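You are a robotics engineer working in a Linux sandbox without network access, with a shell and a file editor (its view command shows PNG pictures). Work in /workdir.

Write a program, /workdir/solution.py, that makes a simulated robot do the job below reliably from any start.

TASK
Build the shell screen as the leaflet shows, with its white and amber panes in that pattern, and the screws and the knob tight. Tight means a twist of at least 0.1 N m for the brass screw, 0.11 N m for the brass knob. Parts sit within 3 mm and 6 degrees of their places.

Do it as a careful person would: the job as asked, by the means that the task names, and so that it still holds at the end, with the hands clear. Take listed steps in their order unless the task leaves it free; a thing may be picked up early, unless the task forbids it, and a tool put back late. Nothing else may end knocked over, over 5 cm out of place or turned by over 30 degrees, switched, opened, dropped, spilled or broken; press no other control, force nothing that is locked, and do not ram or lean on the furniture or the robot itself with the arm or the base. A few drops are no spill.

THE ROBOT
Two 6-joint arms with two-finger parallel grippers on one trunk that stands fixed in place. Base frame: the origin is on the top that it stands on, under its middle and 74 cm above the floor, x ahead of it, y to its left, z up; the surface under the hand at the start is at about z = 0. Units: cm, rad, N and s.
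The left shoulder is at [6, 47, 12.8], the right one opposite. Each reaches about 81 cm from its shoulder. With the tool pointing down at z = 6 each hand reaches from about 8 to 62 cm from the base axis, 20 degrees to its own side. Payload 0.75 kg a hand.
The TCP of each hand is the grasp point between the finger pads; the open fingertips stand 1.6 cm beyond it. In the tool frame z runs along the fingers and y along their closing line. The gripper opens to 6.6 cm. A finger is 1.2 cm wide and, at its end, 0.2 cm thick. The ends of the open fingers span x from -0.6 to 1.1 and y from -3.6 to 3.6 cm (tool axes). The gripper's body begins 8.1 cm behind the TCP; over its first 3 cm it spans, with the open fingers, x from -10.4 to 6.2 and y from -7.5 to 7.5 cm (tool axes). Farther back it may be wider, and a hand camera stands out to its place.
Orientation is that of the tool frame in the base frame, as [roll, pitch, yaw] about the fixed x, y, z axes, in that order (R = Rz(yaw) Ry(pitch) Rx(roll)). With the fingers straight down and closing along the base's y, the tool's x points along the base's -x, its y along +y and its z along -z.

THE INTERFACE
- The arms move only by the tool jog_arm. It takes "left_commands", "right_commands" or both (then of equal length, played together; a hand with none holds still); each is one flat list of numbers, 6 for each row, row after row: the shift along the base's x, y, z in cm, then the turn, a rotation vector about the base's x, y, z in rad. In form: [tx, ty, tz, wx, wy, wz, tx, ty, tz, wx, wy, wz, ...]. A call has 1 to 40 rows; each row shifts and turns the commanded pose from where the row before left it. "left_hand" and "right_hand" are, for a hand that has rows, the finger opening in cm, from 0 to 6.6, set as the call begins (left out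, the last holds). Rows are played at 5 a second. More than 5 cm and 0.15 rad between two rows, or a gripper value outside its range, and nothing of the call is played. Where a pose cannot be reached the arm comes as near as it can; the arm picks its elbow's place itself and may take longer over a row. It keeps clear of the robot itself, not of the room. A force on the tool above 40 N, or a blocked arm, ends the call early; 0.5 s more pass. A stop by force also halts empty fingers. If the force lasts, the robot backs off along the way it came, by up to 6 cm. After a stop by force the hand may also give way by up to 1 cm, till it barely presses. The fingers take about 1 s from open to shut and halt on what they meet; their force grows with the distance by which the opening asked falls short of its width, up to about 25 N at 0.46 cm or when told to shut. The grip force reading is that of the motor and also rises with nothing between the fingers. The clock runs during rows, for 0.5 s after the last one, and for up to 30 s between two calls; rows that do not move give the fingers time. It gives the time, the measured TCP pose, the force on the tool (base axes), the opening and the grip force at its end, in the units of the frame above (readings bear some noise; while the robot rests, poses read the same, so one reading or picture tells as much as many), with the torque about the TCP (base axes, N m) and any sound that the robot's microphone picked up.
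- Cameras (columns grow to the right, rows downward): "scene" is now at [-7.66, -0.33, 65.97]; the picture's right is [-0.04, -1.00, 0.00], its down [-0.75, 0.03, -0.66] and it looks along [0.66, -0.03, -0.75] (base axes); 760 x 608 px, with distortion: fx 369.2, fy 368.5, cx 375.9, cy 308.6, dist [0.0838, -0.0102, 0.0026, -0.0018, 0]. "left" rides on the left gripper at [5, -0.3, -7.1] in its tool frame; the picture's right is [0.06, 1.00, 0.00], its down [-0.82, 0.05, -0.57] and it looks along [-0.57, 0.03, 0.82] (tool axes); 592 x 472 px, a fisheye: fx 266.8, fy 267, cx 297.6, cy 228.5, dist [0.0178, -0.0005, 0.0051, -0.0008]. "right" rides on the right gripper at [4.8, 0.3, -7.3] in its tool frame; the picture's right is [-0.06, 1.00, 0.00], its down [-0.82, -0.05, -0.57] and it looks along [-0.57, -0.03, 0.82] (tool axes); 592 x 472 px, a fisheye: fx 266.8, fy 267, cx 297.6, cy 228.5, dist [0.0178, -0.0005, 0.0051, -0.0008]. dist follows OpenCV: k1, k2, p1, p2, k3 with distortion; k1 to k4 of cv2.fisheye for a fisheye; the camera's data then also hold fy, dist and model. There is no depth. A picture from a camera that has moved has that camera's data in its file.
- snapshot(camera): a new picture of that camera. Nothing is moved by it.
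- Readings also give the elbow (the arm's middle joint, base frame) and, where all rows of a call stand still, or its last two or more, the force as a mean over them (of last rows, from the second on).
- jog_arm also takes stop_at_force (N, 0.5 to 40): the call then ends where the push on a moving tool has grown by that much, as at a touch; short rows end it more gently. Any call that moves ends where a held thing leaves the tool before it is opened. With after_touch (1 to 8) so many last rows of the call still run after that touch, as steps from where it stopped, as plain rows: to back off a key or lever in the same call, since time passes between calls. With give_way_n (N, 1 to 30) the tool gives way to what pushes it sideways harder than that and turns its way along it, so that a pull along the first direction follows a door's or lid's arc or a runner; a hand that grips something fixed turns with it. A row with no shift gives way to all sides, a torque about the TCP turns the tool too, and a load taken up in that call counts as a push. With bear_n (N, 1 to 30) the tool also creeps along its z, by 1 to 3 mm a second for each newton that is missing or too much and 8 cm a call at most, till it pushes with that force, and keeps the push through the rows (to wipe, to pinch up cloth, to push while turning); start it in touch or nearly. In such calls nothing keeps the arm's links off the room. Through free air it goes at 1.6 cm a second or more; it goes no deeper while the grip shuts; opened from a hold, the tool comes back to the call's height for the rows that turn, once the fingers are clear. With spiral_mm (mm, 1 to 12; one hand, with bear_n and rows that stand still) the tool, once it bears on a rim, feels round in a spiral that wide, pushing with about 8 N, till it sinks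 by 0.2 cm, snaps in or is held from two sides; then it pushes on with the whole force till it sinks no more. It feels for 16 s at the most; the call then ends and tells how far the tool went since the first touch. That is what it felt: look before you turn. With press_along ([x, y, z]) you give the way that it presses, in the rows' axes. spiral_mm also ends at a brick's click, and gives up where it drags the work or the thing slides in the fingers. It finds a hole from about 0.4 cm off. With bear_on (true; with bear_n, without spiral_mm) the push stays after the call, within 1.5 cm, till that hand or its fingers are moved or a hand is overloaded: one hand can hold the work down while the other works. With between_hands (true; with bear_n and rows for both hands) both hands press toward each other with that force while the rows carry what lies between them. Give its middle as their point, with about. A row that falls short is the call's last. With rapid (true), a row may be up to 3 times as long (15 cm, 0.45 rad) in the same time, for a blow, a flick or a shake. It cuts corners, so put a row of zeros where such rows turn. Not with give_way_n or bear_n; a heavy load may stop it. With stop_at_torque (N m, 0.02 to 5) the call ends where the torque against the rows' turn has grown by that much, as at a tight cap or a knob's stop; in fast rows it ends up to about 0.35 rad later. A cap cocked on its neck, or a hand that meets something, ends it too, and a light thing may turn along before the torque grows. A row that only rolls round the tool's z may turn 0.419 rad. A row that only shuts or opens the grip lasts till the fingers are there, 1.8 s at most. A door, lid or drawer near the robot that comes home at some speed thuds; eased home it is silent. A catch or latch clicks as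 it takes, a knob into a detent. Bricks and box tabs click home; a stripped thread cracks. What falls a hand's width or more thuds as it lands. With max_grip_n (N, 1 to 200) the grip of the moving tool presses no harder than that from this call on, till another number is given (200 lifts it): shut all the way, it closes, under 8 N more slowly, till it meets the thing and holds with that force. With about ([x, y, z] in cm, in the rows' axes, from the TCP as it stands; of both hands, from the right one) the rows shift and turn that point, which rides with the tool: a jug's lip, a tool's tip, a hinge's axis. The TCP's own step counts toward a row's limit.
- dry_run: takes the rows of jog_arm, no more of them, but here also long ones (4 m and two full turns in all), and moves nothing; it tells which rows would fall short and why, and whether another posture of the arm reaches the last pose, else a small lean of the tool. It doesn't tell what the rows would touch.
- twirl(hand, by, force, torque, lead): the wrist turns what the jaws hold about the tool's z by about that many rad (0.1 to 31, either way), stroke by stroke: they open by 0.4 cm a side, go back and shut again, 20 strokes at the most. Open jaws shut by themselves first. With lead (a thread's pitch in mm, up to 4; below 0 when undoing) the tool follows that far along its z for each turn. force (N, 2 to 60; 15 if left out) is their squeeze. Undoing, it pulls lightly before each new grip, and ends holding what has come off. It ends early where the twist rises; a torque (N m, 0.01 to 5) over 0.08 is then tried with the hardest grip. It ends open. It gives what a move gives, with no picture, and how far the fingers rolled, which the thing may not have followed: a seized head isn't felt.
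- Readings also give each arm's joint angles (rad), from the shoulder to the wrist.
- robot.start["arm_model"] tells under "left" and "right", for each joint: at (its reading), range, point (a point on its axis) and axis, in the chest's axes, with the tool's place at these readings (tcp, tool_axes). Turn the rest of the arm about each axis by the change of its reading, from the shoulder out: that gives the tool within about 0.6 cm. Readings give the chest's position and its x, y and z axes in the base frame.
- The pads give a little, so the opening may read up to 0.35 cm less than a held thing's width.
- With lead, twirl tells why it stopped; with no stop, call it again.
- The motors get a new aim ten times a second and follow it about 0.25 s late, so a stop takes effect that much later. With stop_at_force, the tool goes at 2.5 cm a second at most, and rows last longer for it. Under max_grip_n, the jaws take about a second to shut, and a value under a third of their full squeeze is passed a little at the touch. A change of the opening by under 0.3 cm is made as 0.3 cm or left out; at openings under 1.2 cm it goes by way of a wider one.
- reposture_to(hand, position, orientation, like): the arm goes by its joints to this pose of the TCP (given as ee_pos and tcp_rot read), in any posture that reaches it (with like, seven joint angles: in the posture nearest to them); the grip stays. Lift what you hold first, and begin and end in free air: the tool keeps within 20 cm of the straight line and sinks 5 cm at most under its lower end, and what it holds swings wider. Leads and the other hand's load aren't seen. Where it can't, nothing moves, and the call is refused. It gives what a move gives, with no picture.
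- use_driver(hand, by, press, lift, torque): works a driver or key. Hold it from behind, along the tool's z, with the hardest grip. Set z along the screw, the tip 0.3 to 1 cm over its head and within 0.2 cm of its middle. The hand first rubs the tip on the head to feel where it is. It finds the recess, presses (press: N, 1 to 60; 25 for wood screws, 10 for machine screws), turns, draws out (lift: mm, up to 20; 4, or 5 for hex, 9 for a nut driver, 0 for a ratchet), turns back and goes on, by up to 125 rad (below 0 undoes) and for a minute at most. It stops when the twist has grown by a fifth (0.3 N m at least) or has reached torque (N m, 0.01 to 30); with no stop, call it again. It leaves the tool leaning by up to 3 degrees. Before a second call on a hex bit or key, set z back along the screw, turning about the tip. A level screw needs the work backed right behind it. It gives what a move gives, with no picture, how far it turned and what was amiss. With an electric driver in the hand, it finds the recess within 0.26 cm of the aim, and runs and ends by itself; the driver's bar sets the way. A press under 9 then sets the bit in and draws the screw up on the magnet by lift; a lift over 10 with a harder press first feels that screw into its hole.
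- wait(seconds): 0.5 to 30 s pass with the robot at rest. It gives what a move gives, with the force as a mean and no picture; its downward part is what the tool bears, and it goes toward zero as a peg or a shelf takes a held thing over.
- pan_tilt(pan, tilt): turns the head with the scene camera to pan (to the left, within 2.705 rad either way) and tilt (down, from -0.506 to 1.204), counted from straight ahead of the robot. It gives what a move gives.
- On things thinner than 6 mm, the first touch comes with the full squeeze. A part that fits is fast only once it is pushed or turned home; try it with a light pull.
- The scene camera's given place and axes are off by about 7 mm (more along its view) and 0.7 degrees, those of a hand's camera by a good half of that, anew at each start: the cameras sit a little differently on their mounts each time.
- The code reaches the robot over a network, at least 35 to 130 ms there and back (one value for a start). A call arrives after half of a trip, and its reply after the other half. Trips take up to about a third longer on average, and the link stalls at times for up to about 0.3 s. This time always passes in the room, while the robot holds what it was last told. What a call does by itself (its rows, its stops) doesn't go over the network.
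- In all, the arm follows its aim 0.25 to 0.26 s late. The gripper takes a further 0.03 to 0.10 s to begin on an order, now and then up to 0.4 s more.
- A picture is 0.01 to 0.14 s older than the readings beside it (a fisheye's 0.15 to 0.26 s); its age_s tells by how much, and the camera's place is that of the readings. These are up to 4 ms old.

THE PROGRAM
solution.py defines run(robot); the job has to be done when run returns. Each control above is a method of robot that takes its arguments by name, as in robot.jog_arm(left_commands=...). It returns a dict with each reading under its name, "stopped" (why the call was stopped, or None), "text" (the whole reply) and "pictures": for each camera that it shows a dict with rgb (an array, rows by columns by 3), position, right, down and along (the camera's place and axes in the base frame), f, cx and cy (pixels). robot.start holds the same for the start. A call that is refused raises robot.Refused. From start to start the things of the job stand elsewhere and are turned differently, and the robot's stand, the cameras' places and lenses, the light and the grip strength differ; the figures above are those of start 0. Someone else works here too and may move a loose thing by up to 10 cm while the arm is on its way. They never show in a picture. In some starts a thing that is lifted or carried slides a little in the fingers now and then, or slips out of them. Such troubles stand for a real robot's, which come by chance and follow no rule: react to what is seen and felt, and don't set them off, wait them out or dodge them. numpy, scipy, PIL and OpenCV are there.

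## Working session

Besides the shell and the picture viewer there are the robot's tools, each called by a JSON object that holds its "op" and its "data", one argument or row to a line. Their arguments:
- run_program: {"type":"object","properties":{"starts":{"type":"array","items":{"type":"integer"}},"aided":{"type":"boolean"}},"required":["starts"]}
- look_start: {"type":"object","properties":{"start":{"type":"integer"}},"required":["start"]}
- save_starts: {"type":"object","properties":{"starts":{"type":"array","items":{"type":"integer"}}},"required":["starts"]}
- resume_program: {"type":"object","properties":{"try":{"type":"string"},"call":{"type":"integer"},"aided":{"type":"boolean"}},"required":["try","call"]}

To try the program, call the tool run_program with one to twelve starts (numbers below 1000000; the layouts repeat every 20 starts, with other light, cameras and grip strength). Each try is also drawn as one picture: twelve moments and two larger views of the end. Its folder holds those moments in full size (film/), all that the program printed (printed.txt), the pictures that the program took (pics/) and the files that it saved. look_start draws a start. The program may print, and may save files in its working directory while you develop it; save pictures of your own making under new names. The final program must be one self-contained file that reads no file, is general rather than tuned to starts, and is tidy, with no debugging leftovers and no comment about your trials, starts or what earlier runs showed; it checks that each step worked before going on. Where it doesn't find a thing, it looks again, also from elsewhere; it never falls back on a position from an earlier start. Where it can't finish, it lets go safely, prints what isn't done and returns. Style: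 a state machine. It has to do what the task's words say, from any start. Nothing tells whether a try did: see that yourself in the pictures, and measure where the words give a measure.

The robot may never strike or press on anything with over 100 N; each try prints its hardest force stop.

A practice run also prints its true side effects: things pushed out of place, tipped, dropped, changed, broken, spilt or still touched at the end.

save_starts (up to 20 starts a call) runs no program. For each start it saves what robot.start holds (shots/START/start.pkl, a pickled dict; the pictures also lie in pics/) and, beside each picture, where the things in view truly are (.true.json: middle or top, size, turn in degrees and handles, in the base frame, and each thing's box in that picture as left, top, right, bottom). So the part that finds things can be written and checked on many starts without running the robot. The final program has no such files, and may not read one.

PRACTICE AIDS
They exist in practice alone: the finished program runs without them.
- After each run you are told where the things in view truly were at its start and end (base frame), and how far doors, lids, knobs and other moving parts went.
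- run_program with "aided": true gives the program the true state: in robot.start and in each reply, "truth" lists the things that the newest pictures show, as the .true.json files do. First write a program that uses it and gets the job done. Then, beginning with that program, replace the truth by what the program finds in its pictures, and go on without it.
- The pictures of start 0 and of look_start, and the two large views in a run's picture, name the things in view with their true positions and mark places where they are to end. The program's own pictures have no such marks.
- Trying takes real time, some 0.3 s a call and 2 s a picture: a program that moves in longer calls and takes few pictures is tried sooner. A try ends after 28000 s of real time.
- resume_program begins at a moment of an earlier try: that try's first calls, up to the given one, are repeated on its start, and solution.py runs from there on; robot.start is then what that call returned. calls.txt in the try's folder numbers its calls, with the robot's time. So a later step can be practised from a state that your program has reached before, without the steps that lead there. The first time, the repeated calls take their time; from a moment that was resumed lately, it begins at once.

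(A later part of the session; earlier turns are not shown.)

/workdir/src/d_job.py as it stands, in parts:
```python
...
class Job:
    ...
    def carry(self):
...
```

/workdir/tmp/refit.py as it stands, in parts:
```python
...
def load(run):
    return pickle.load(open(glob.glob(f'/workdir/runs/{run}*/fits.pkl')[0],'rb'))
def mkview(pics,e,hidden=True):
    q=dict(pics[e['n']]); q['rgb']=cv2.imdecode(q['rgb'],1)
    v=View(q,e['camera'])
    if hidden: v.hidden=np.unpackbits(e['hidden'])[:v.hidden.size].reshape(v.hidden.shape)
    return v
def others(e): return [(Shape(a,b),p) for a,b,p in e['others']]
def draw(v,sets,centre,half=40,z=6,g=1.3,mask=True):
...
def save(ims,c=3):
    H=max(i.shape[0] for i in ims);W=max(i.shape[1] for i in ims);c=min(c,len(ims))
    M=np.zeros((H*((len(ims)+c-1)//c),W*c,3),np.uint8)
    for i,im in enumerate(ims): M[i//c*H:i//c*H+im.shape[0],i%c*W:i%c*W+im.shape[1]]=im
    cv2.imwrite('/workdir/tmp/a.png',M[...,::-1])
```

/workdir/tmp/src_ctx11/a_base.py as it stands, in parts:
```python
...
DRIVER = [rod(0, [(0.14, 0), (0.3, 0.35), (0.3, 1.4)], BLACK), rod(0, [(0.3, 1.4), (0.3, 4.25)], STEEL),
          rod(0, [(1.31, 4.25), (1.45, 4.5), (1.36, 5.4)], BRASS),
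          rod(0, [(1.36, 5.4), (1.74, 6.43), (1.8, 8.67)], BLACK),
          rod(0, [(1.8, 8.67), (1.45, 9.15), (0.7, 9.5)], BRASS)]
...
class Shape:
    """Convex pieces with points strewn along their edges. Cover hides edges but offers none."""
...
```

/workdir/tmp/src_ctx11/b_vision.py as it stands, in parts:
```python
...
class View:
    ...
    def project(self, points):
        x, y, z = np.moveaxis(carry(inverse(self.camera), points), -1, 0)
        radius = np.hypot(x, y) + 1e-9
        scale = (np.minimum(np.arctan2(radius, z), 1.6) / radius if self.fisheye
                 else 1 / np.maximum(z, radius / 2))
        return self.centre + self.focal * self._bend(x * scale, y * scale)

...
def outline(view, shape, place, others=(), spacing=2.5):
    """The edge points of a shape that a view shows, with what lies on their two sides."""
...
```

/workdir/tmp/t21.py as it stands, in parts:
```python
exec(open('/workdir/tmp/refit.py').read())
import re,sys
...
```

```bash
cd /workdir; awk '/^== #887/,/^== #914/' runs/038_start3/printed.txt | cut -c1-210; awk '/^== #931/,/^== #982/' runs/038_start3/printed.txt | grep -v "fit 34" | cut -c1-210; python3 tmp/fv.py 038_start3 877 878 893 894 935 936 -c 3 -z 1.6 --crop 140,100,452,400
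```

```text
== #887 t=1956 TIGHTEN step 15 screwdriver frame (23.08,-3.09,-0.01|0.1,0.2,-14.5)
   #888 right -> (32.06,-5.11,25.53|-0.1,-0.2,165.5) err [0.14 -0.09 -0.01|-0.1 0.1 0.4] F [8.6, 12.0, 7.5] w 3.08 
   #893 fit 34 score 0.78 at (23.22,-2.99,-0.03|0.1,0.1,-14.6) moved [0.11 0.13 -0.02|0.0 -0.0 -0.1] sd [0.04 0.02 0.04|0.1 0.1 0.1]
   #894 fit 34 score 0.87 at (23.09,-3.09,0.01|0.0,0.2,-14.5) moved [-0.05 -0.08 0.02|-0.1 0.0 0.0] sd [0.02 0.02 0.02|0.1 0.1 0.1]
   #893 fit DRIVER score 0.54 at (33.09,-5.53,18.55|-0.8,-3.4,-22.4) moved [-0.18 -0.01 -0.17|0.1 -0.3 0.1] sd [0.03 0.06 0.02|0.5 0.2 0.9]
   #894 fit DRIVER score 0.53 at (33.33,-5.63,18.79|-0.9,-4.1,-22.7) moved [0.27 -0.00 0.22|-0.2 -0.7 -0.3] sd [0.07 0.12 0.05|1.0 0.8 1.7]
   #893 fit DRIVER score 0.58 at (33.01,-5.55,18.50|-1.0,-3.1,-22.5) moved [-0.25 -0.06 -0.22|-0.1 -0.1 0.1] sd [0.03 0.08 0.02|0.6 0.2 1.5]
   #893 fit DRIVER score 0.28 at (31.51,-4.74,18.47|0.7,12.4,-18.9) moved [-0.24 0.21 -0.14|1.6 1.1 3.8] sd [0.39 0.28 0.07|1.9 2.6 1.9]
   #893 fit DRIVER score 0.62 at (33.00,-5.56,18.50|-1.0,-3.1,-22.9) moved [0.10 -0.18 -0.16|-1.1 -3.0 -0.3] sd [0.03 0.08 0.02|0.6 0.2 1.5]
   #893 fit DRIVER score 0.52 at (33.16,-5.46,18.54|-0.0,-3.7,-22.6) moved [-1.14 -0.24 -0.25|-1.9 7.7 0.0] sd [0.03 0.07 0.02|0.5 0.2 1.5]
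   #893 fit DRIVER score 0.51 at (33.08,-5.48,18.51|-0.1,-3.3,-24.9) moved [-2.57 -0.50 -0.11|-4.2 19.3 -2.1] sd [0.03 0.08 0.02|0.6 0.2 1.6]
   #893 fit DRIVER score 0.25 at (36.45,-6.54,20.54|4.7,-35.2,-26.4) moved [0.18 -0.30 -0.00|-2.5 -1.4 -1.5] sd [0.05 0.03 0.03|0.4 0.6 2.8]
   #893 fit DRIVER score 0.27 at (37.50,-6.80,21.49|5.1,-46.5,-25.4) moved [0.27 -0.28 -0.24|-3.3 -1.2 0.8] sd [0.08 0.03 0.02|0.3 0.8 2.7]
   #893 fit DRIVER score 0.31 at (37.93,-6.94,21.27|6.4,-54.5,-26.6) moved [-1.04 -0.52 -0.87|-4.5 2.1 1.5] sd [0.09 0.03 0.01|0.3 0.7 3.1]
   #893 fit DRIVER score 0.29 at (38.37,-6.92,21.85|9.3,-59.5,-28.4) moved [-1.85 -0.52 -0.91|-4.5 8.4 1.7] sd [0.11 0.03 0.01|0.3 0.8 3.1]
   #893 fit DRIVER score 0.11 at (38.42,-6.67,25.26|41.1,-76.3,-55.3) moved [-0.03 0.02 -0.02|0.4 0.6 -0.2] sd [0.11 0.03 0.02|0.4 0.8 3.6]
   #893 fit DRIVER score 0.13 at (38.32,-6.66,26.64|97.7,-80.0,-111.0) moved [0.01 0.02 -0.05|0.3 0.5 -1.1] sd [0.09 0.03 0.03|0.4 0.6 3.1]
   #893 fit DRIVER score 0.24 at (37.50,-6.69,29.00|147.7,-68.3,-161.1) moved [1.16 -0.03 0.09|-0.5 -5.2 -2.7] sd [0.05 0.02 0.03|0.3 0.4 2.8]
   #894 fit DRIVER score 0.53 at (33.32,-5.70,18.79|-1.2,-4.2,-23.2) moved [0.36 -0.01 0.27|-0.2 -1.2 -0.3] sd [0.07 0.11 0.04|1.0 0.8 1.7]
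   #894 find_held held (-1.55,0.40,-6.70|-1.3,-4.2,170.6) []
   #894 sight_both foot 0.11 0.01 0.50 rot [  6.46  -2.38 171.16] held [1.55 0.4  6.7 ] [([33.4, -5.9, 17.2], 53.0, 0), ([13.0, -0.5, 17.2], 30.0, 0)]
   #902 aim [0 0] calls 15 foot 0.02 0.08 0.73 rot [  5.98  -2.03 171.06] held [1.55 0.4  6.7 ] [([33.4, -5.9, 17.2], 53.0, 0), ([13.0, -0.5, 17.2], 30.0, 0)]
   #903 dip 1.73 (32.13,-4.85,24.91|0.4,-0.5,166.2) F [-9.0, -13.7, -7.2]
   #904 roll (2.85, 0.12) {'stop_at_torque': 0.16} -> False at 2.80 Tz 0.028 (32.83,-6.66,24.45|-0.6,-0.9,-109.2) w 3.05 
   #904 drive False foot -0.11 -0.36 -0.57 rot [  -3.65   -1.36 -104.08] held [1.55 0.4  6.7 ] [([33.4, -5.9, 17.2], 53.0, 0), ([13.0, -0.5, 17.2], 30.0, 0)]
   #905 dip -1.00 (32.79,-6.94,25.01|-0.1,-0.3,-109.7) F [8.2, 12.1, 7.1]
   #907 right -> (32.04,-4.95,25.47|-0.1,-0.2,165.5) err [0.04 0.04 -0.21|0.1 -0.0 0.4] F [8.6, 13.4, 7.4] w 3.05 
   #912 fit 34 score 0.81 at (23.15,-3.03,-0.02|0.1,0.2,-14.5) moved [0.01 0.01 -0.01|-0.0 0.0 0.0] sd [0.04 0.02 0.04|0.1 0.1 0.1]
   #913 fit 34 score 0.85 at (23.16,-3.04,-0.03|0.1,0.2,-14.5) moved [-0.00 -0.01 -0.02|0.0 -0.0 0.0] sd [0.02 0.02 0.02|0.1 0.1 0.1]
   #912 fit DRIVER score 0.53 at (33.64,-5.69,18.66|-0.9,-8.2,-22.4) moved [0.32 0.06 -0.06|0.4 -4.1 1.1] sd [0.03 0.05 0.02|0.4 0.2 0.9]
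   #913 fit DRIVER score 0.65 at (33.82,-5.84,18.88|-1.8,-8.2,-22.7) moved [0.25 -0.07 0.18|-0.9 -0.0 -0.3] sd [0.07 0.10 0.04|0.9 0.8 1.7]
   #913 find_held held (-2.09,0.50,-6.52|-2.0,-8.2,171.5) []
   #913 sight_both foot -0.39 0.03 0.59 rot [ 12.41  -3.68 171.15] held [2.09 0.5  6.52] [([33.4, -5.9, 17.2], 53.0, 0), ([13.0, -0.5, 17.2], 30.0, 0)]
   #914 aim [0 0] calls 9 foot 0.01 0.03 0.59 rot [ 12.16  -3.84 171.83] held [2.09 0.5  6.52] [([33.4, -5.9, 17.2], 53.0, 0), ([13.0, -0.5, 17.2], 30.0, 0)]
TIGHTEN: the screwdriver has tilted in the fingers
== #914 t=2017 RECOVER step 15 screwdriver frame (23.15,-3.04,-0.01|0.1,0.2,-14.5)
== #931 t=2067 TIGHTEN step 15 screwdriver frame (23.22,-3.09,-0.00|-0.0,0.0,-14.4)
   #932 right -> (32.54,-5.16,25.65|0.0,-0.0,165.6) err [0.07 0.15 -0.51|-0.4 0.3 -0.1] F [8.8, 12.6, 8.1] w 3.02 
   #935 fit DRIVER score 0.56 at (33.43,-5.62,18.65|-1.4,-2.1,-23.6) moved [0.01 -0.00 0.01|-0.0 -0.0 0.1] sd [0.03 0.06 0.02|0.5 0.2 1.0]
   #936 fit DRIVER score 0.52 at (33.83,-5.70,18.83|-1.1,-2.8,-23.5) moved [0.40 0.08 0.17|0.3 -0.7 0.1] sd [0.08 0.11 0.04|1.0 0.8 1.7]
   #936 find_held held (-1.46,0.28,-6.66|-0.9,-2.5,171.1) []
   #936 sight_both foot -0.31 -0.09 0.54 rot [  4.08  -1.88 170.75] held [1.46 0.28 6.66] [([33.4, -5.9, 17.2], 53.0, 0), ([13.0, -0.5, 17.2], 30.0, 0)]
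   #940 aim [0 0] calls 9 foot 0.02 0.08 0.37 rot [  3.34  -2.71 171.27] held [1.46 0.28 6.66] [([33.4, -5.9, 17.2], 53.0, 0), ([13.0, -0.5, 17.2], 30.0, 0)]
   #941 dip 1.37 (32.43,-4.90,24.61|1.9,-0.5,165.6) F [-6.3, -10.0, -7.5]
   #942 roll (2.85, 0.12) {'stop_at_torque': 0.16} -> False at 2.80 Tz 0.090 (33.16,-6.52,24.45|0.1,-1.3,-109.5) w 3.0 
   #942 drive False foot -0.29 -0.39 -0.54 rot [  -1.98    0.18 -103.99] held [1.46 0.28 6.66] [([33.4, -5.9, 17.2], 53.0, 0), ([13.0, -0.5, 17.2], 30.0, 0)]
   #943 dip -1.00 (32.91,-6.99,25.50|0.4,-0.7,-110.1) F [-7.0, -10.6, -9.4]
   #945 right -> (32.16,-5.07,25.45|0.0,-0.0,165.6) err [-0.04 0.07 -0.40|-0.1 0.4 -0.2] F [8.4, 12.6, 6.3] w 3.0 
   #952 fit DRIVER score 0.54 at (33.30,-5.65,18.94|-0.3,-4.8,-23.3) moved [-0.03 0.00 -0.08|0.3 -2.1 0.2] sd [0.03 0.06 0.02|0.5 0.2 0.9]
   #953 fit DRIVER score 0.54 at (33.56,-5.78,19.13|-0.8,-5.1,-23.4) moved [0.30 -0.02 0.17|-0.6 -0.3 -0.1] sd [0.07 0.11 0.04|1.0 0.8 1.7]
   #952 fit DRIVER score 0.54 at (33.21,-5.69,18.89|-0.7,-4.5,-22.8) moved [-0.10 -0.07 -0.12|-0.0 -1.8 0.7] sd [0.03 0.08 0.02|0.6 0.2 1.5]
   #952 fit DRIVER score 0.36 at (33.36,-5.84,19.16|-3.0,-4.5,-19.7) moved [1.60 -0.06 0.63|-1.7 -15.7 3.4] sd [0.03 0.05 0.02|0.4 0.3 1.8]
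   #952 fit DRIVER score 0.54 at (33.26,-5.64,18.90|-0.1,-4.7,-23.8) moved [0.22 -0.11 -0.06|-0.4 -4.5 -0.3] sd [0.03 0.07 0.02|0.6 0.2 1.5]
   #952 fit DRIVER score 0.50 at (33.29,-5.64,18.92|0.1,-4.9,-25.7) moved [-1.06 -0.30 -0.20|-2.3 6.6 -2.1] sd [0.03 0.07 0.02|0.6 0.2 1.5]
   #952 fit DRIVER score 0.51 at (33.19,-5.73,18.87|-0.6,-4.6,-25.6) moved [-2.45 -0.63 -0.09|-4.9 18.2 -1.7] sd [0.03 0.07 0.02|0.6 0.2 1.5]
   #952 fit DRIVER score 0.37 at (37.44,-6.80,20.90|5.5,-48.2,-25.1) moved [0.97 -0.05 -0.51|-0.6 -14.0 1.8] sd [0.08 0.04 0.01|0.4 0.6 2.9]
   #952 fit DRIVER score 0.33 at (37.86,-6.57,21.29|6.0,-52.1,-22.0) moved [0.01 0.14 -0.77|0.7 -6.3 4.5] sd [0.10 0.04 0.01|0.3 0.7 2.9]
   #952 fit DRIVER score 0.31 at (38.05,-6.57,21.51|8.0,-54.1,-24.0) moved [-1.18 0.01 -0.90|-0.1 3.0 3.6] sd [0.10 0.03 0.01|0.3 0.7 3.0]
   #952 fit DRIVER score 0.27 at (38.43,-7.05,22.29|10.7,-59.7,-30.1) moved [-1.69 -0.44 -0.94|-4.0 8.2 1.6] sd [0.10 0.03 0.01|0.3 0.7 3.1]
   #952 fit DRIVER score 0.12 at (38.34,-6.80,25.50|41.3,-76.2,-56.1) moved [-0.07 0.04 0.00|0.5 0.9 0.0] sd [0.11 0.03 0.02|0.4 0.8 3.4]
   #952 fit DRIVER score 0.15 at (38.19,-6.83,26.75|92.6,-80.2,-107.2) moved [-0.13 -0.02 0.00|-0.2 1.4 -0.7] sd [0.10 0.03 0.03|0.4 0.7 3.3]
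   #952 fit DRIVER score 0.22 at (37.43,-6.85,29.32|147.9,-68.0,-161.9) moved [1.24 -0.02 0.04|-0.2 -5.3 -2.7] sd [0.06 0.02 0.03|0.3 0.5 2.8]
   #953 fit DRIVER score 0.42 at (33.49,-5.74,19.02|-0.2,-6.4,-22.8) moved [0.28 0.06 0.10|0.5 -1.9 -0.1] sd [0.09 0.11 0.04|1.0 1.0 1.7]
   #953 find_held held (-1.35,0.34,-6.79|-1.0,-4.4,171.9) []
   #953 sight_both foot 0.28 0.06 0.60 rot [  6.78  -1.47 171.41] held [1.35 0.34 6.79] [([33.4, -6.0, 17.2], 53.0, 0), ([13.0, -0.5, 17.2], 30.0, 0)]
   #961 aim [0 0] calls 18 foot 0.10 0.21 0.86 rot [  6.35  -0.77 171.3 ] held [1.35 0.34 6.79] [([33.4, -6.0, 17.2], 53.0, 0), ([13.0, -0.5, 17.2], 30.0, 0)]
   #962 dip 1.86 (32.34,-4.98,24.84|0.5,-0.3,165.2) F [-8.7, -13.2, -10.1]
   #963 roll (2.85, 0.12) {'stop_at_torque': 0.16} -> False at 2.80 Tz 0.070 (33.07,-6.45,24.43|-0.0,-0.7,-109.3) w 3.0 
   #963 drive False foot -0.22 -0.41 -0.67 rot [  -4.1    -1.69 -103.01] held [1.35 0.34 6.79] [([33.4, -6.0, 17.2], 53.0, 0), ([13.0, -0.5, 17.2], 30.0, 0)]
   #964 dip -1.00 (32.94,-6.77,24.83|0.0,-0.5,-109.9) F [8.8, 10.9, 6.7]
   #966 right -> (32.18,-5.01,25.58|0.0,-0.0,165.6) err [0.03 0.13 -0.27|-0.2 0.2 -0.3] F [4.8, 8.8, 2.7] w 3.0 
   #971 fit DRIVER score 0.59 at (33.33,-5.57,18.79|-0.9,-5.0,-22.4) moved [0.06 0.03 0.02|0.2 -0.5 0.4] sd [0.03 0.06 0.02|0.5 0.2 1.0]
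   #972 fit DRIVER score 0.61 at (33.64,-5.76,19.03|-1.8,-5.8,-22.5) moved [0.38 -0.06 0.21|-0.8 -0.8 -0.2] sd [0.07 0.10 0.04|0.9 0.8 1.7]
   #972 find_held held (-1.77,0.42,-6.52|-1.6,-5.6,172.1) []
   #972 sight_both foot -0.14 -0.01 0.74 rot [  8.52  -3.25 171.57] held [1.77 0.42 6.52] [([33.4, -6.0, 17.2], 53.0, 0), ([13.0, -0.5, 17.2], 30.0, 0)]
   #976 aim [0.1 0. ] calls 12 foot 0.06 0.07 0.57 rot [  8.08  -3.74 172.18] held [1.77 0.42 6.52] [([33.4, -6.0, 17.2], 53.0, 0), ([13.0, -0.5, 17.2], 30.0, 0)]
   #977 dip 1.57 (31.87,-4.77,24.79|1.3,-0.5,165.9) F [-11.1, -17.6, -10.6]
TIGHTEN: the right arm fell short
== #978 t=2174 RECOVER step 15 screwdriver frame (23.24,-3.10,-0.01|-0.0,0.0,-14.4)
   #979 grip (6.6,) w 6.58 force 0.0
   #980 left -> (22.00,31.00,26.00|0.0,-0.0,-34.4) err [0.03 0.01 -0.01|-0.2 -0.3 0.5] F [3.1, -1.5, 2.8] w 6.58 
   #981 grip (0,) w 3.0 force 31.1
   #982 jog_arm STOP stopped in row 25 (right hand): the arm was blocked; the commanded pose is now the measured one 
   #982 right -> (15.00,-20.00,26.42|-0.0,-0.0,0.0) err [6.24 20.55 3.75|8.1 3.9 -2.1] F [-3.6, -9.3, -13.1] w 3.0 
RECOVER: the right arm was stopped: stopped in row 25 (right hand): the arm was blocked; the commanded pose is now the measured one
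== #982 t=2189 RECOVER step 15 screwdriver frame (23.24,-3.10,-0.01|-0.0,0.0,-14.4)
```

View /workdir/tmp/a.png

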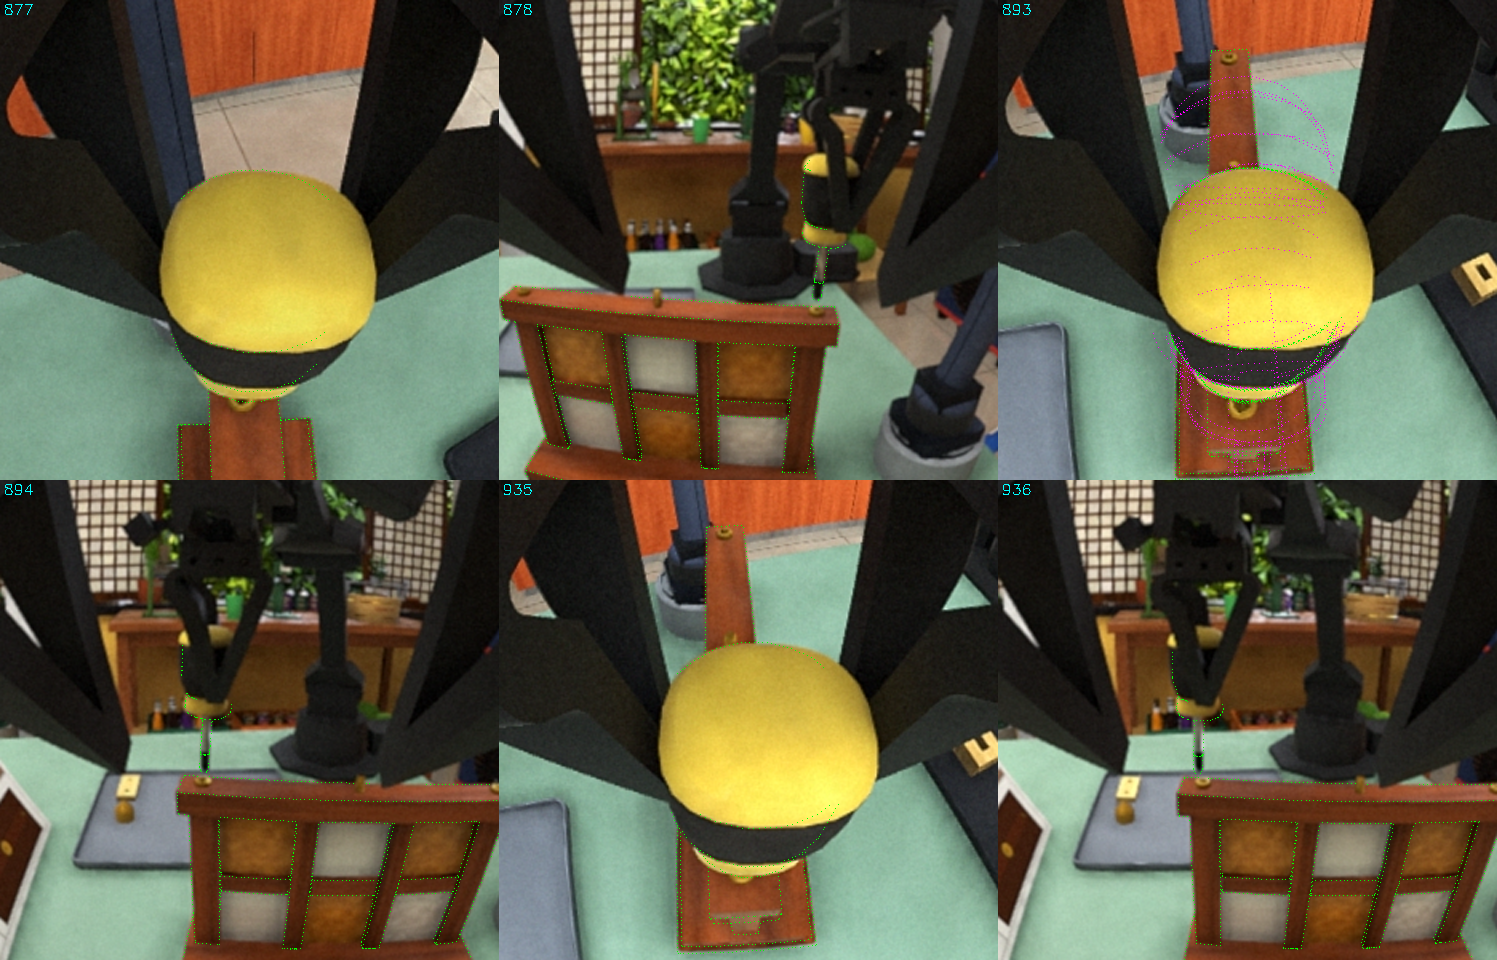

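```bash
cd /workdir; awk '/TIGHTEN step 14/,/STOW step/' runs/035_start7/printed.txt | grep -E "fit DRIVER|drive" | cut -c1-170; awk '/TIGHTEN step 14/,/STOW step/' runs/035_start1/printed.txt | grep -E "fit DRIVER|drive" | cut -c1-170
cat > tmp/t22.py <<'EOF'
exec(open('/workdir/tmp/refit.py').read())
ims=[]
for run,ns in (a.split(':') for a in sys.argv[1:]):
    pics,log=load(run)
    for n in map(int,ns.split(',')):
        e=max((e for e in log if e['n']==n and e['name']=='DRIVER'),key=lambda e:e['score'])
        v=mkview(pics,e); o=outline(v,Shape(DRIVER),e['pose'],others(e),spacing=2)
        im=draw(v,[(v.project(carry(e['pose'],o.points)),(0,255,0))],v.project(carry(e['pose'],[0,0,0.5])),half=30,z=6,mask=False)
        cv2.putText(im,f'{run[-6:]} {n}',(3,14),0,.5,(0,255,255),1); ims.append(im)
    del pics,log
save(ims,4)
EOF
```

```text
== #687 t=1481 TIGHTEN step 14 screwdriver frame (23.15,-3.48,0.01|-0.1,-0.1,-19.1)
   #690 fit DRIVER score 0.61 at (12.98,-0.04,18.66|0.4,-1.9,-10.8) moved [-0.03 0.07 -0.14|0.5 0.0 0.4] sd [0.02 0.03 0.02|0.3 0.1 1.3]
   #691 fit DRIVER score 0.59 at (13.05,-0.10,18.78|-0.0,-2.3,-10.8) moved [0.09 -0.05 0.11|-0.4 -0.3 -0.0] sd [0.09 0.10 0.06|1.1 1.2 1.7]
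   #700 drive True foot -0.04 -0.13 -0.27 rot [ 1.33 -2.05 26.24] held [0.28 0.08 5.86] [([33.5, -7.0, 17.2], 51.0, 0), ([13.6, -0.1, 17.2], 37.0, 0)]
   #702 drive True foot -0.04 -0.14 -0.27 rot [ 1.29 -2.12 21.36] held [0.28 0.08 5.86] [([33.5, -7.1, 17.2], 51.0, 0), ([13.6, -0.1, 17.2], 30.0, 0)]
== #703 t=1515 CARRY step 15 screwdriver frame (23.17,-3.51,0.01|-0.1,-0.1,-19.1)
   #706 fit DRIVER score 0.59 at (33.10,-6.97,20.17|0.9,-3.4,-10.0) moved [-0.07 0.08 0.24|0.6 -0.9 0.5] sd [0.02 0.03 0.02|0.2 0.1 1.2]
   #707 fit DRIVER score 0.21 at (33.26,-7.04,20.27|0.5,-4.3,-10.0) moved [0.17 -0.04 0.09|-0.3 -0.9 0.0] sd [0.08 0.10 0.08|1.1 1.3 1.7]
== #707 t=1526 TIGHTEN step 15 screwdriver frame (23.10,-3.47,0.01|-0.1,-0.1,-19.1)
   #711 fit DRIVER score 0.63 at (32.89,-6.91,18.80|0.8,-3.4,-9.5) moved [0.00 0.02 0.01|0.2 0.0 0.4] sd [0.02 0.02 0.02|0.2 0.1 1.2]
   #712 fit DRIVER score 0.31 at (33.07,-6.97,18.83|0.7,-4.3,-9.5) moved [0.19 -0.03 0.02|-0.1 -0.9 0.0] sd [0.08 0.10 0.08|1.1 1.3 1.7]
   #717 drive False foot -0.15 -0.30 -0.17 rot [ -1.23  -2.87 -80.99] held [ 0.19 -0.01  5.62] [([33.5, -7.1, 17.2], 51.0, 0), ([13.6, -0.1, 17.2], 30.0, 0)]
   #724 fit DRIVER score 0.63 at (32.91,-7.00,18.84|0.8,-3.2,-8.9) moved [0.00 -0.01 0.01|-0.1 0.0 0.8] sd [0.02 0.02 0.02|0.2 0.1 1.2]
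   #725 fit DRIVER score 0.30 at (33.06,-7.05,18.92|0.6,-3.8,-8.9) moved [0.17 -0.03 0.07|-0.2 -0.7 0.0] sd [0.08 0.10 0.08|1.1 1.2 1.7]
   #729 drive False foot -0.11 -0.01 -0.27 rot [ -1.47  -2.55 -80.33] held [ 0.19 -0.    5.61] [([33.6, -7.0, 17.2], 51.0, 0), ([13.6, -0.1, 17.2], 30.0, 0)]
   #734 fit DRIVER score 0.53 at (32.45,-6.84,18.83|1.1,0.5,-8.2) moved [-0.34 0.08 0.14|0.7 3.3 0.6] sd [0.02 0.03 0.03|0.2 0.2 1.2]
   #735 fit DRIVER score 0.36 at (32.61,-6.88,18.81|1.1,-0.1,-8.2) moved [0.17 -0.02 -0.02|0.0 -0.6 0.1] sd [0.08 0.10 0.07|1.1 1.3 1.7]
   #734 fit DRIVER score 0.54 at (32.45,-6.87,19.04|1.1,1.4,-6.8) moved [-0.32 0.05 0.35|0.6 4.2 2.0] sd [0.02 0.03 0.02|0.3 0.1 1.7]
   #734 fit DRIVER score 0.59 at (32.46,-6.87,19.05|1.2,1.3,-5.9) moved [0.95 -0.17 0.41|-2.1 -10.0 3.2] sd [0.02 0.03 0.02|0.3 0.1 1.7]
   #734 fit DRIVER score 0.58 at (32.46,-6.86,19.04|1.2,1.3,-6.1) moved [-0.05 0.01 0.34|0.2 1.2 2.8] sd [0.02 0.04 0.02|0.3 0.1 1.7]
   #734 fit DRIVER score 0.53 at (32.39,-6.79,18.31|0.7,-1.6,-10.2) moved [-1.26 0.27 -0.24|1.6 9.5 -1.5] sd [0.02 0.03 0.05|0.2 0.3 1.8]
   #734 fit DRIVER score 0.37 at (33.14,-7.29,19.04|-2.6,-6.4,-8.6) moved [-1.31 0.05 0.50|0.5 16.0 0.2] sd [0.05 0.04 0.01|0.3 0.5 3.3]
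   #734 fit DRIVER score 0.24 at (35.07,-7.36,19.32|0.5,-24.3,-5.3) moved [-0.48 0.47 0.05|7.0 9.2 1.5] sd [0.08 0.04 0.02|0.4 0.7 3.8]
   #734 fit DRIVER score 0.22 at (35.72,-7.54,19.42|0.0,-31.5,-5.6) moved [-0.97 0.59 -0.12|8.6 13.2 0.1] sd [0.09 0.03 0.03|0.5 0.8 4.3]
   #734 fit DRIVER score 0.10 at (36.92,-8.32,21.10|-13.3,-55.2,-0.8) moved [0.04 0.05 -0.02|0.7 0.5 -0.1] sd [0.16 0.04 0.02|0.6 1.2 5.5]
   #734 fit DRIVER score 0.09 at (37.43,-8.46,22.15|-24.4,-66.9,9.3) moved [0.14 0.06 -0.00|0.6 -0.8 0.3] sd [0.13 0.04 0.02|0.6 1.1 5.5]
   #734 fit DRIVER score 0.12 at (37.61,-8.61,23.06|-43.7,-75.7,26.5) moved [-0.02 -0.01 0.04|-0.3 0.2 -0.3] sd [0.14 0.04 0.03|0.5 1.1 5.5]
   #734 fit DRIVER score 0.12 at (37.50,-8.53,24.31|-106.6,-79.1,89.7) moved [0.17 -0.00 0.27|0.6 -1.9 -0.1] sd [0.16 0.05 0.05|0.5 1.2 4.8]
   #734 fit DRIVER score 0.13 at (37.43,-8.44,25.01|-134.3,-75.3,117.2) moved [-0.13 0.11 0.30|1.8 2.2 -0.4] sd [0.14 0.04 0.05|0.5 1.0 4.8]
   #735 fit DRIVER score 0.68 at (32.58,-6.91,19.14|1.2,1.9,-5.9) moved [0.11 -0.02 0.10|0.1 0.6 -0.0] sd [0.08 0.09 0.04|1.0 0.9 1.7]
   #739 drive True foot -0.03 0.01 -0.17 rot [ -0.9    1.1  120.58] held [-0.02  0.01  5.18] [([33.6, -7.1, 17.2], 36.0, 0), ([13.6, -0.1, 17.2], 30.0, 0)]
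   #741 drive True foot -0.03 0.00 -0.18 rot [ -0.75   0.89 114.98] held [-0.02  0.01  5.18] [([33.6, -7.0, 17.2], 28.0, 0), ([13.6, -0.1, 17.2], 30.0, 0)]
== #742 t=1616 STOW step 16 screwdriver frame (23.09,-3.47,0.01|-0.1,-0.1,-19.0)
== #669 t=1384 TIGHTEN step 14 screwdriver frame (22.93,-3.46,0.00|0.0,0.0,-18.3)
   #671 fit DRIVER score 0.59 at (12.81,-0.08,18.75|-2.7,-1.1,-19.9) moved [-0.04 0.02 0.04|0.3 0.8 -0.4] sd [0.02 0.04 0.02|0.3 0.1 1.2]
   #672 fit DRIVER score 0.85 at (12.80,-0.13,18.75|-3.2,-1.6,-20.0) moved [0.00 -0.05 -0.00|-0.5 -0.5 -0.1] sd [0.09 0.09 0.03|0.9 0.8 1.7]
   #677 drive True foot 0.10 -0.17 -0.25 rot [ -0.51  -4.53 106.18] held [0.22 0.56 6.45] [([33.2, -6.8, 17.2], 48.0, 0), ([13.2, 0.0, 17.2], 38.0, 0)]
   #679 drive True foot 0.17 -0.20 -0.25 rot [ -0.55  -4.73 100.87] held [0.22 0.56 6.45] [([33.2, -6.8, 17.2], 48.0, 0), ([13.2, 0.0, 17.2], 29.0, 0)]
== #680 t=1404 CARRY step 15 screwdriver frame (22.93,-3.47,0.01|0.0,0.0,-18.3)
   #683 fit DRIVER score 0.64 at (33.48,-6.67,19.74|-2.1,-3.1,-18.7) moved [0.19 0.13 0.04|1.2 -1.3 0.5] sd [0.02 0.04 0.02|0.3 0.2 1.2]
   #684 fit DRIVER score 0.83 at (33.59,-6.75,19.82|-2.4,-3.3,-18.7) moved [0.13 -0.04 0.07|-0.3 -0.2 -0.0] sd [0.07 0.09 0.03|0.9 0.7 1.7]
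== #684 t=1412 TIGHTEN step 15 screwdriver frame (22.97,-3.41,0.01|0.0,0.0,-18.2)
   #687 fit DRIVER score 0.61 at (32.92,-6.51,18.82|-1.4,-2.9,-18.6) moved [-0.14 0.10 -0.05|0.8 0.3 0.1] sd [0.02 0.03 0.02|0.3 0.1 1.2]
   #688 fit DRIVER score 0.80 at (33.06,-6.58,18.85|-1.7,-3.1,-18.6) moved [0.16 -0.03 0.03|-0.3 -0.2 0.0] sd [0.07 0.10 0.04|1.0 0.6 1.7]
   #692 drive True foot -0.21 -0.07 -0.25 rot [-0.63 -3.16 13.  ] held [0.56 0.4  6.37] [([33.2, -6.8, 17.2], 34.0, 0), ([13.2, 0.0, 17.2], 29.0, 0)]
   #694 drive True foot -0.25 -0.14 -0.25 rot [-0.73 -3.08  9.39] held [0.56 0.4  6.37] [([33.2, -6.8, 17.2], 27.0, 0), ([13.2, 0.0, 17.2], 29.0, 0)]
== #695 t=1436 STOW step 16 screwdriver frame (22.97,-3.40,0.01|0.0,0.0,-18.1)
```

```bash
cd /workdir; wc -l src/*.py
```

```text
  223 src/a_base.py
  269 src/b_vision.py
  327 src/c_arm.py
  693 src/d_job.py
   83 src/dev.py
   25 src/t_search.py
   24 src/t_tow.py
   38 src/x1.py
   49 src/x2.py
   55 src/x3.py
   27 src/x4.py
   96 src/x5.py
    4 src/x6.py
   14 src/x7.py
 1927 total
```

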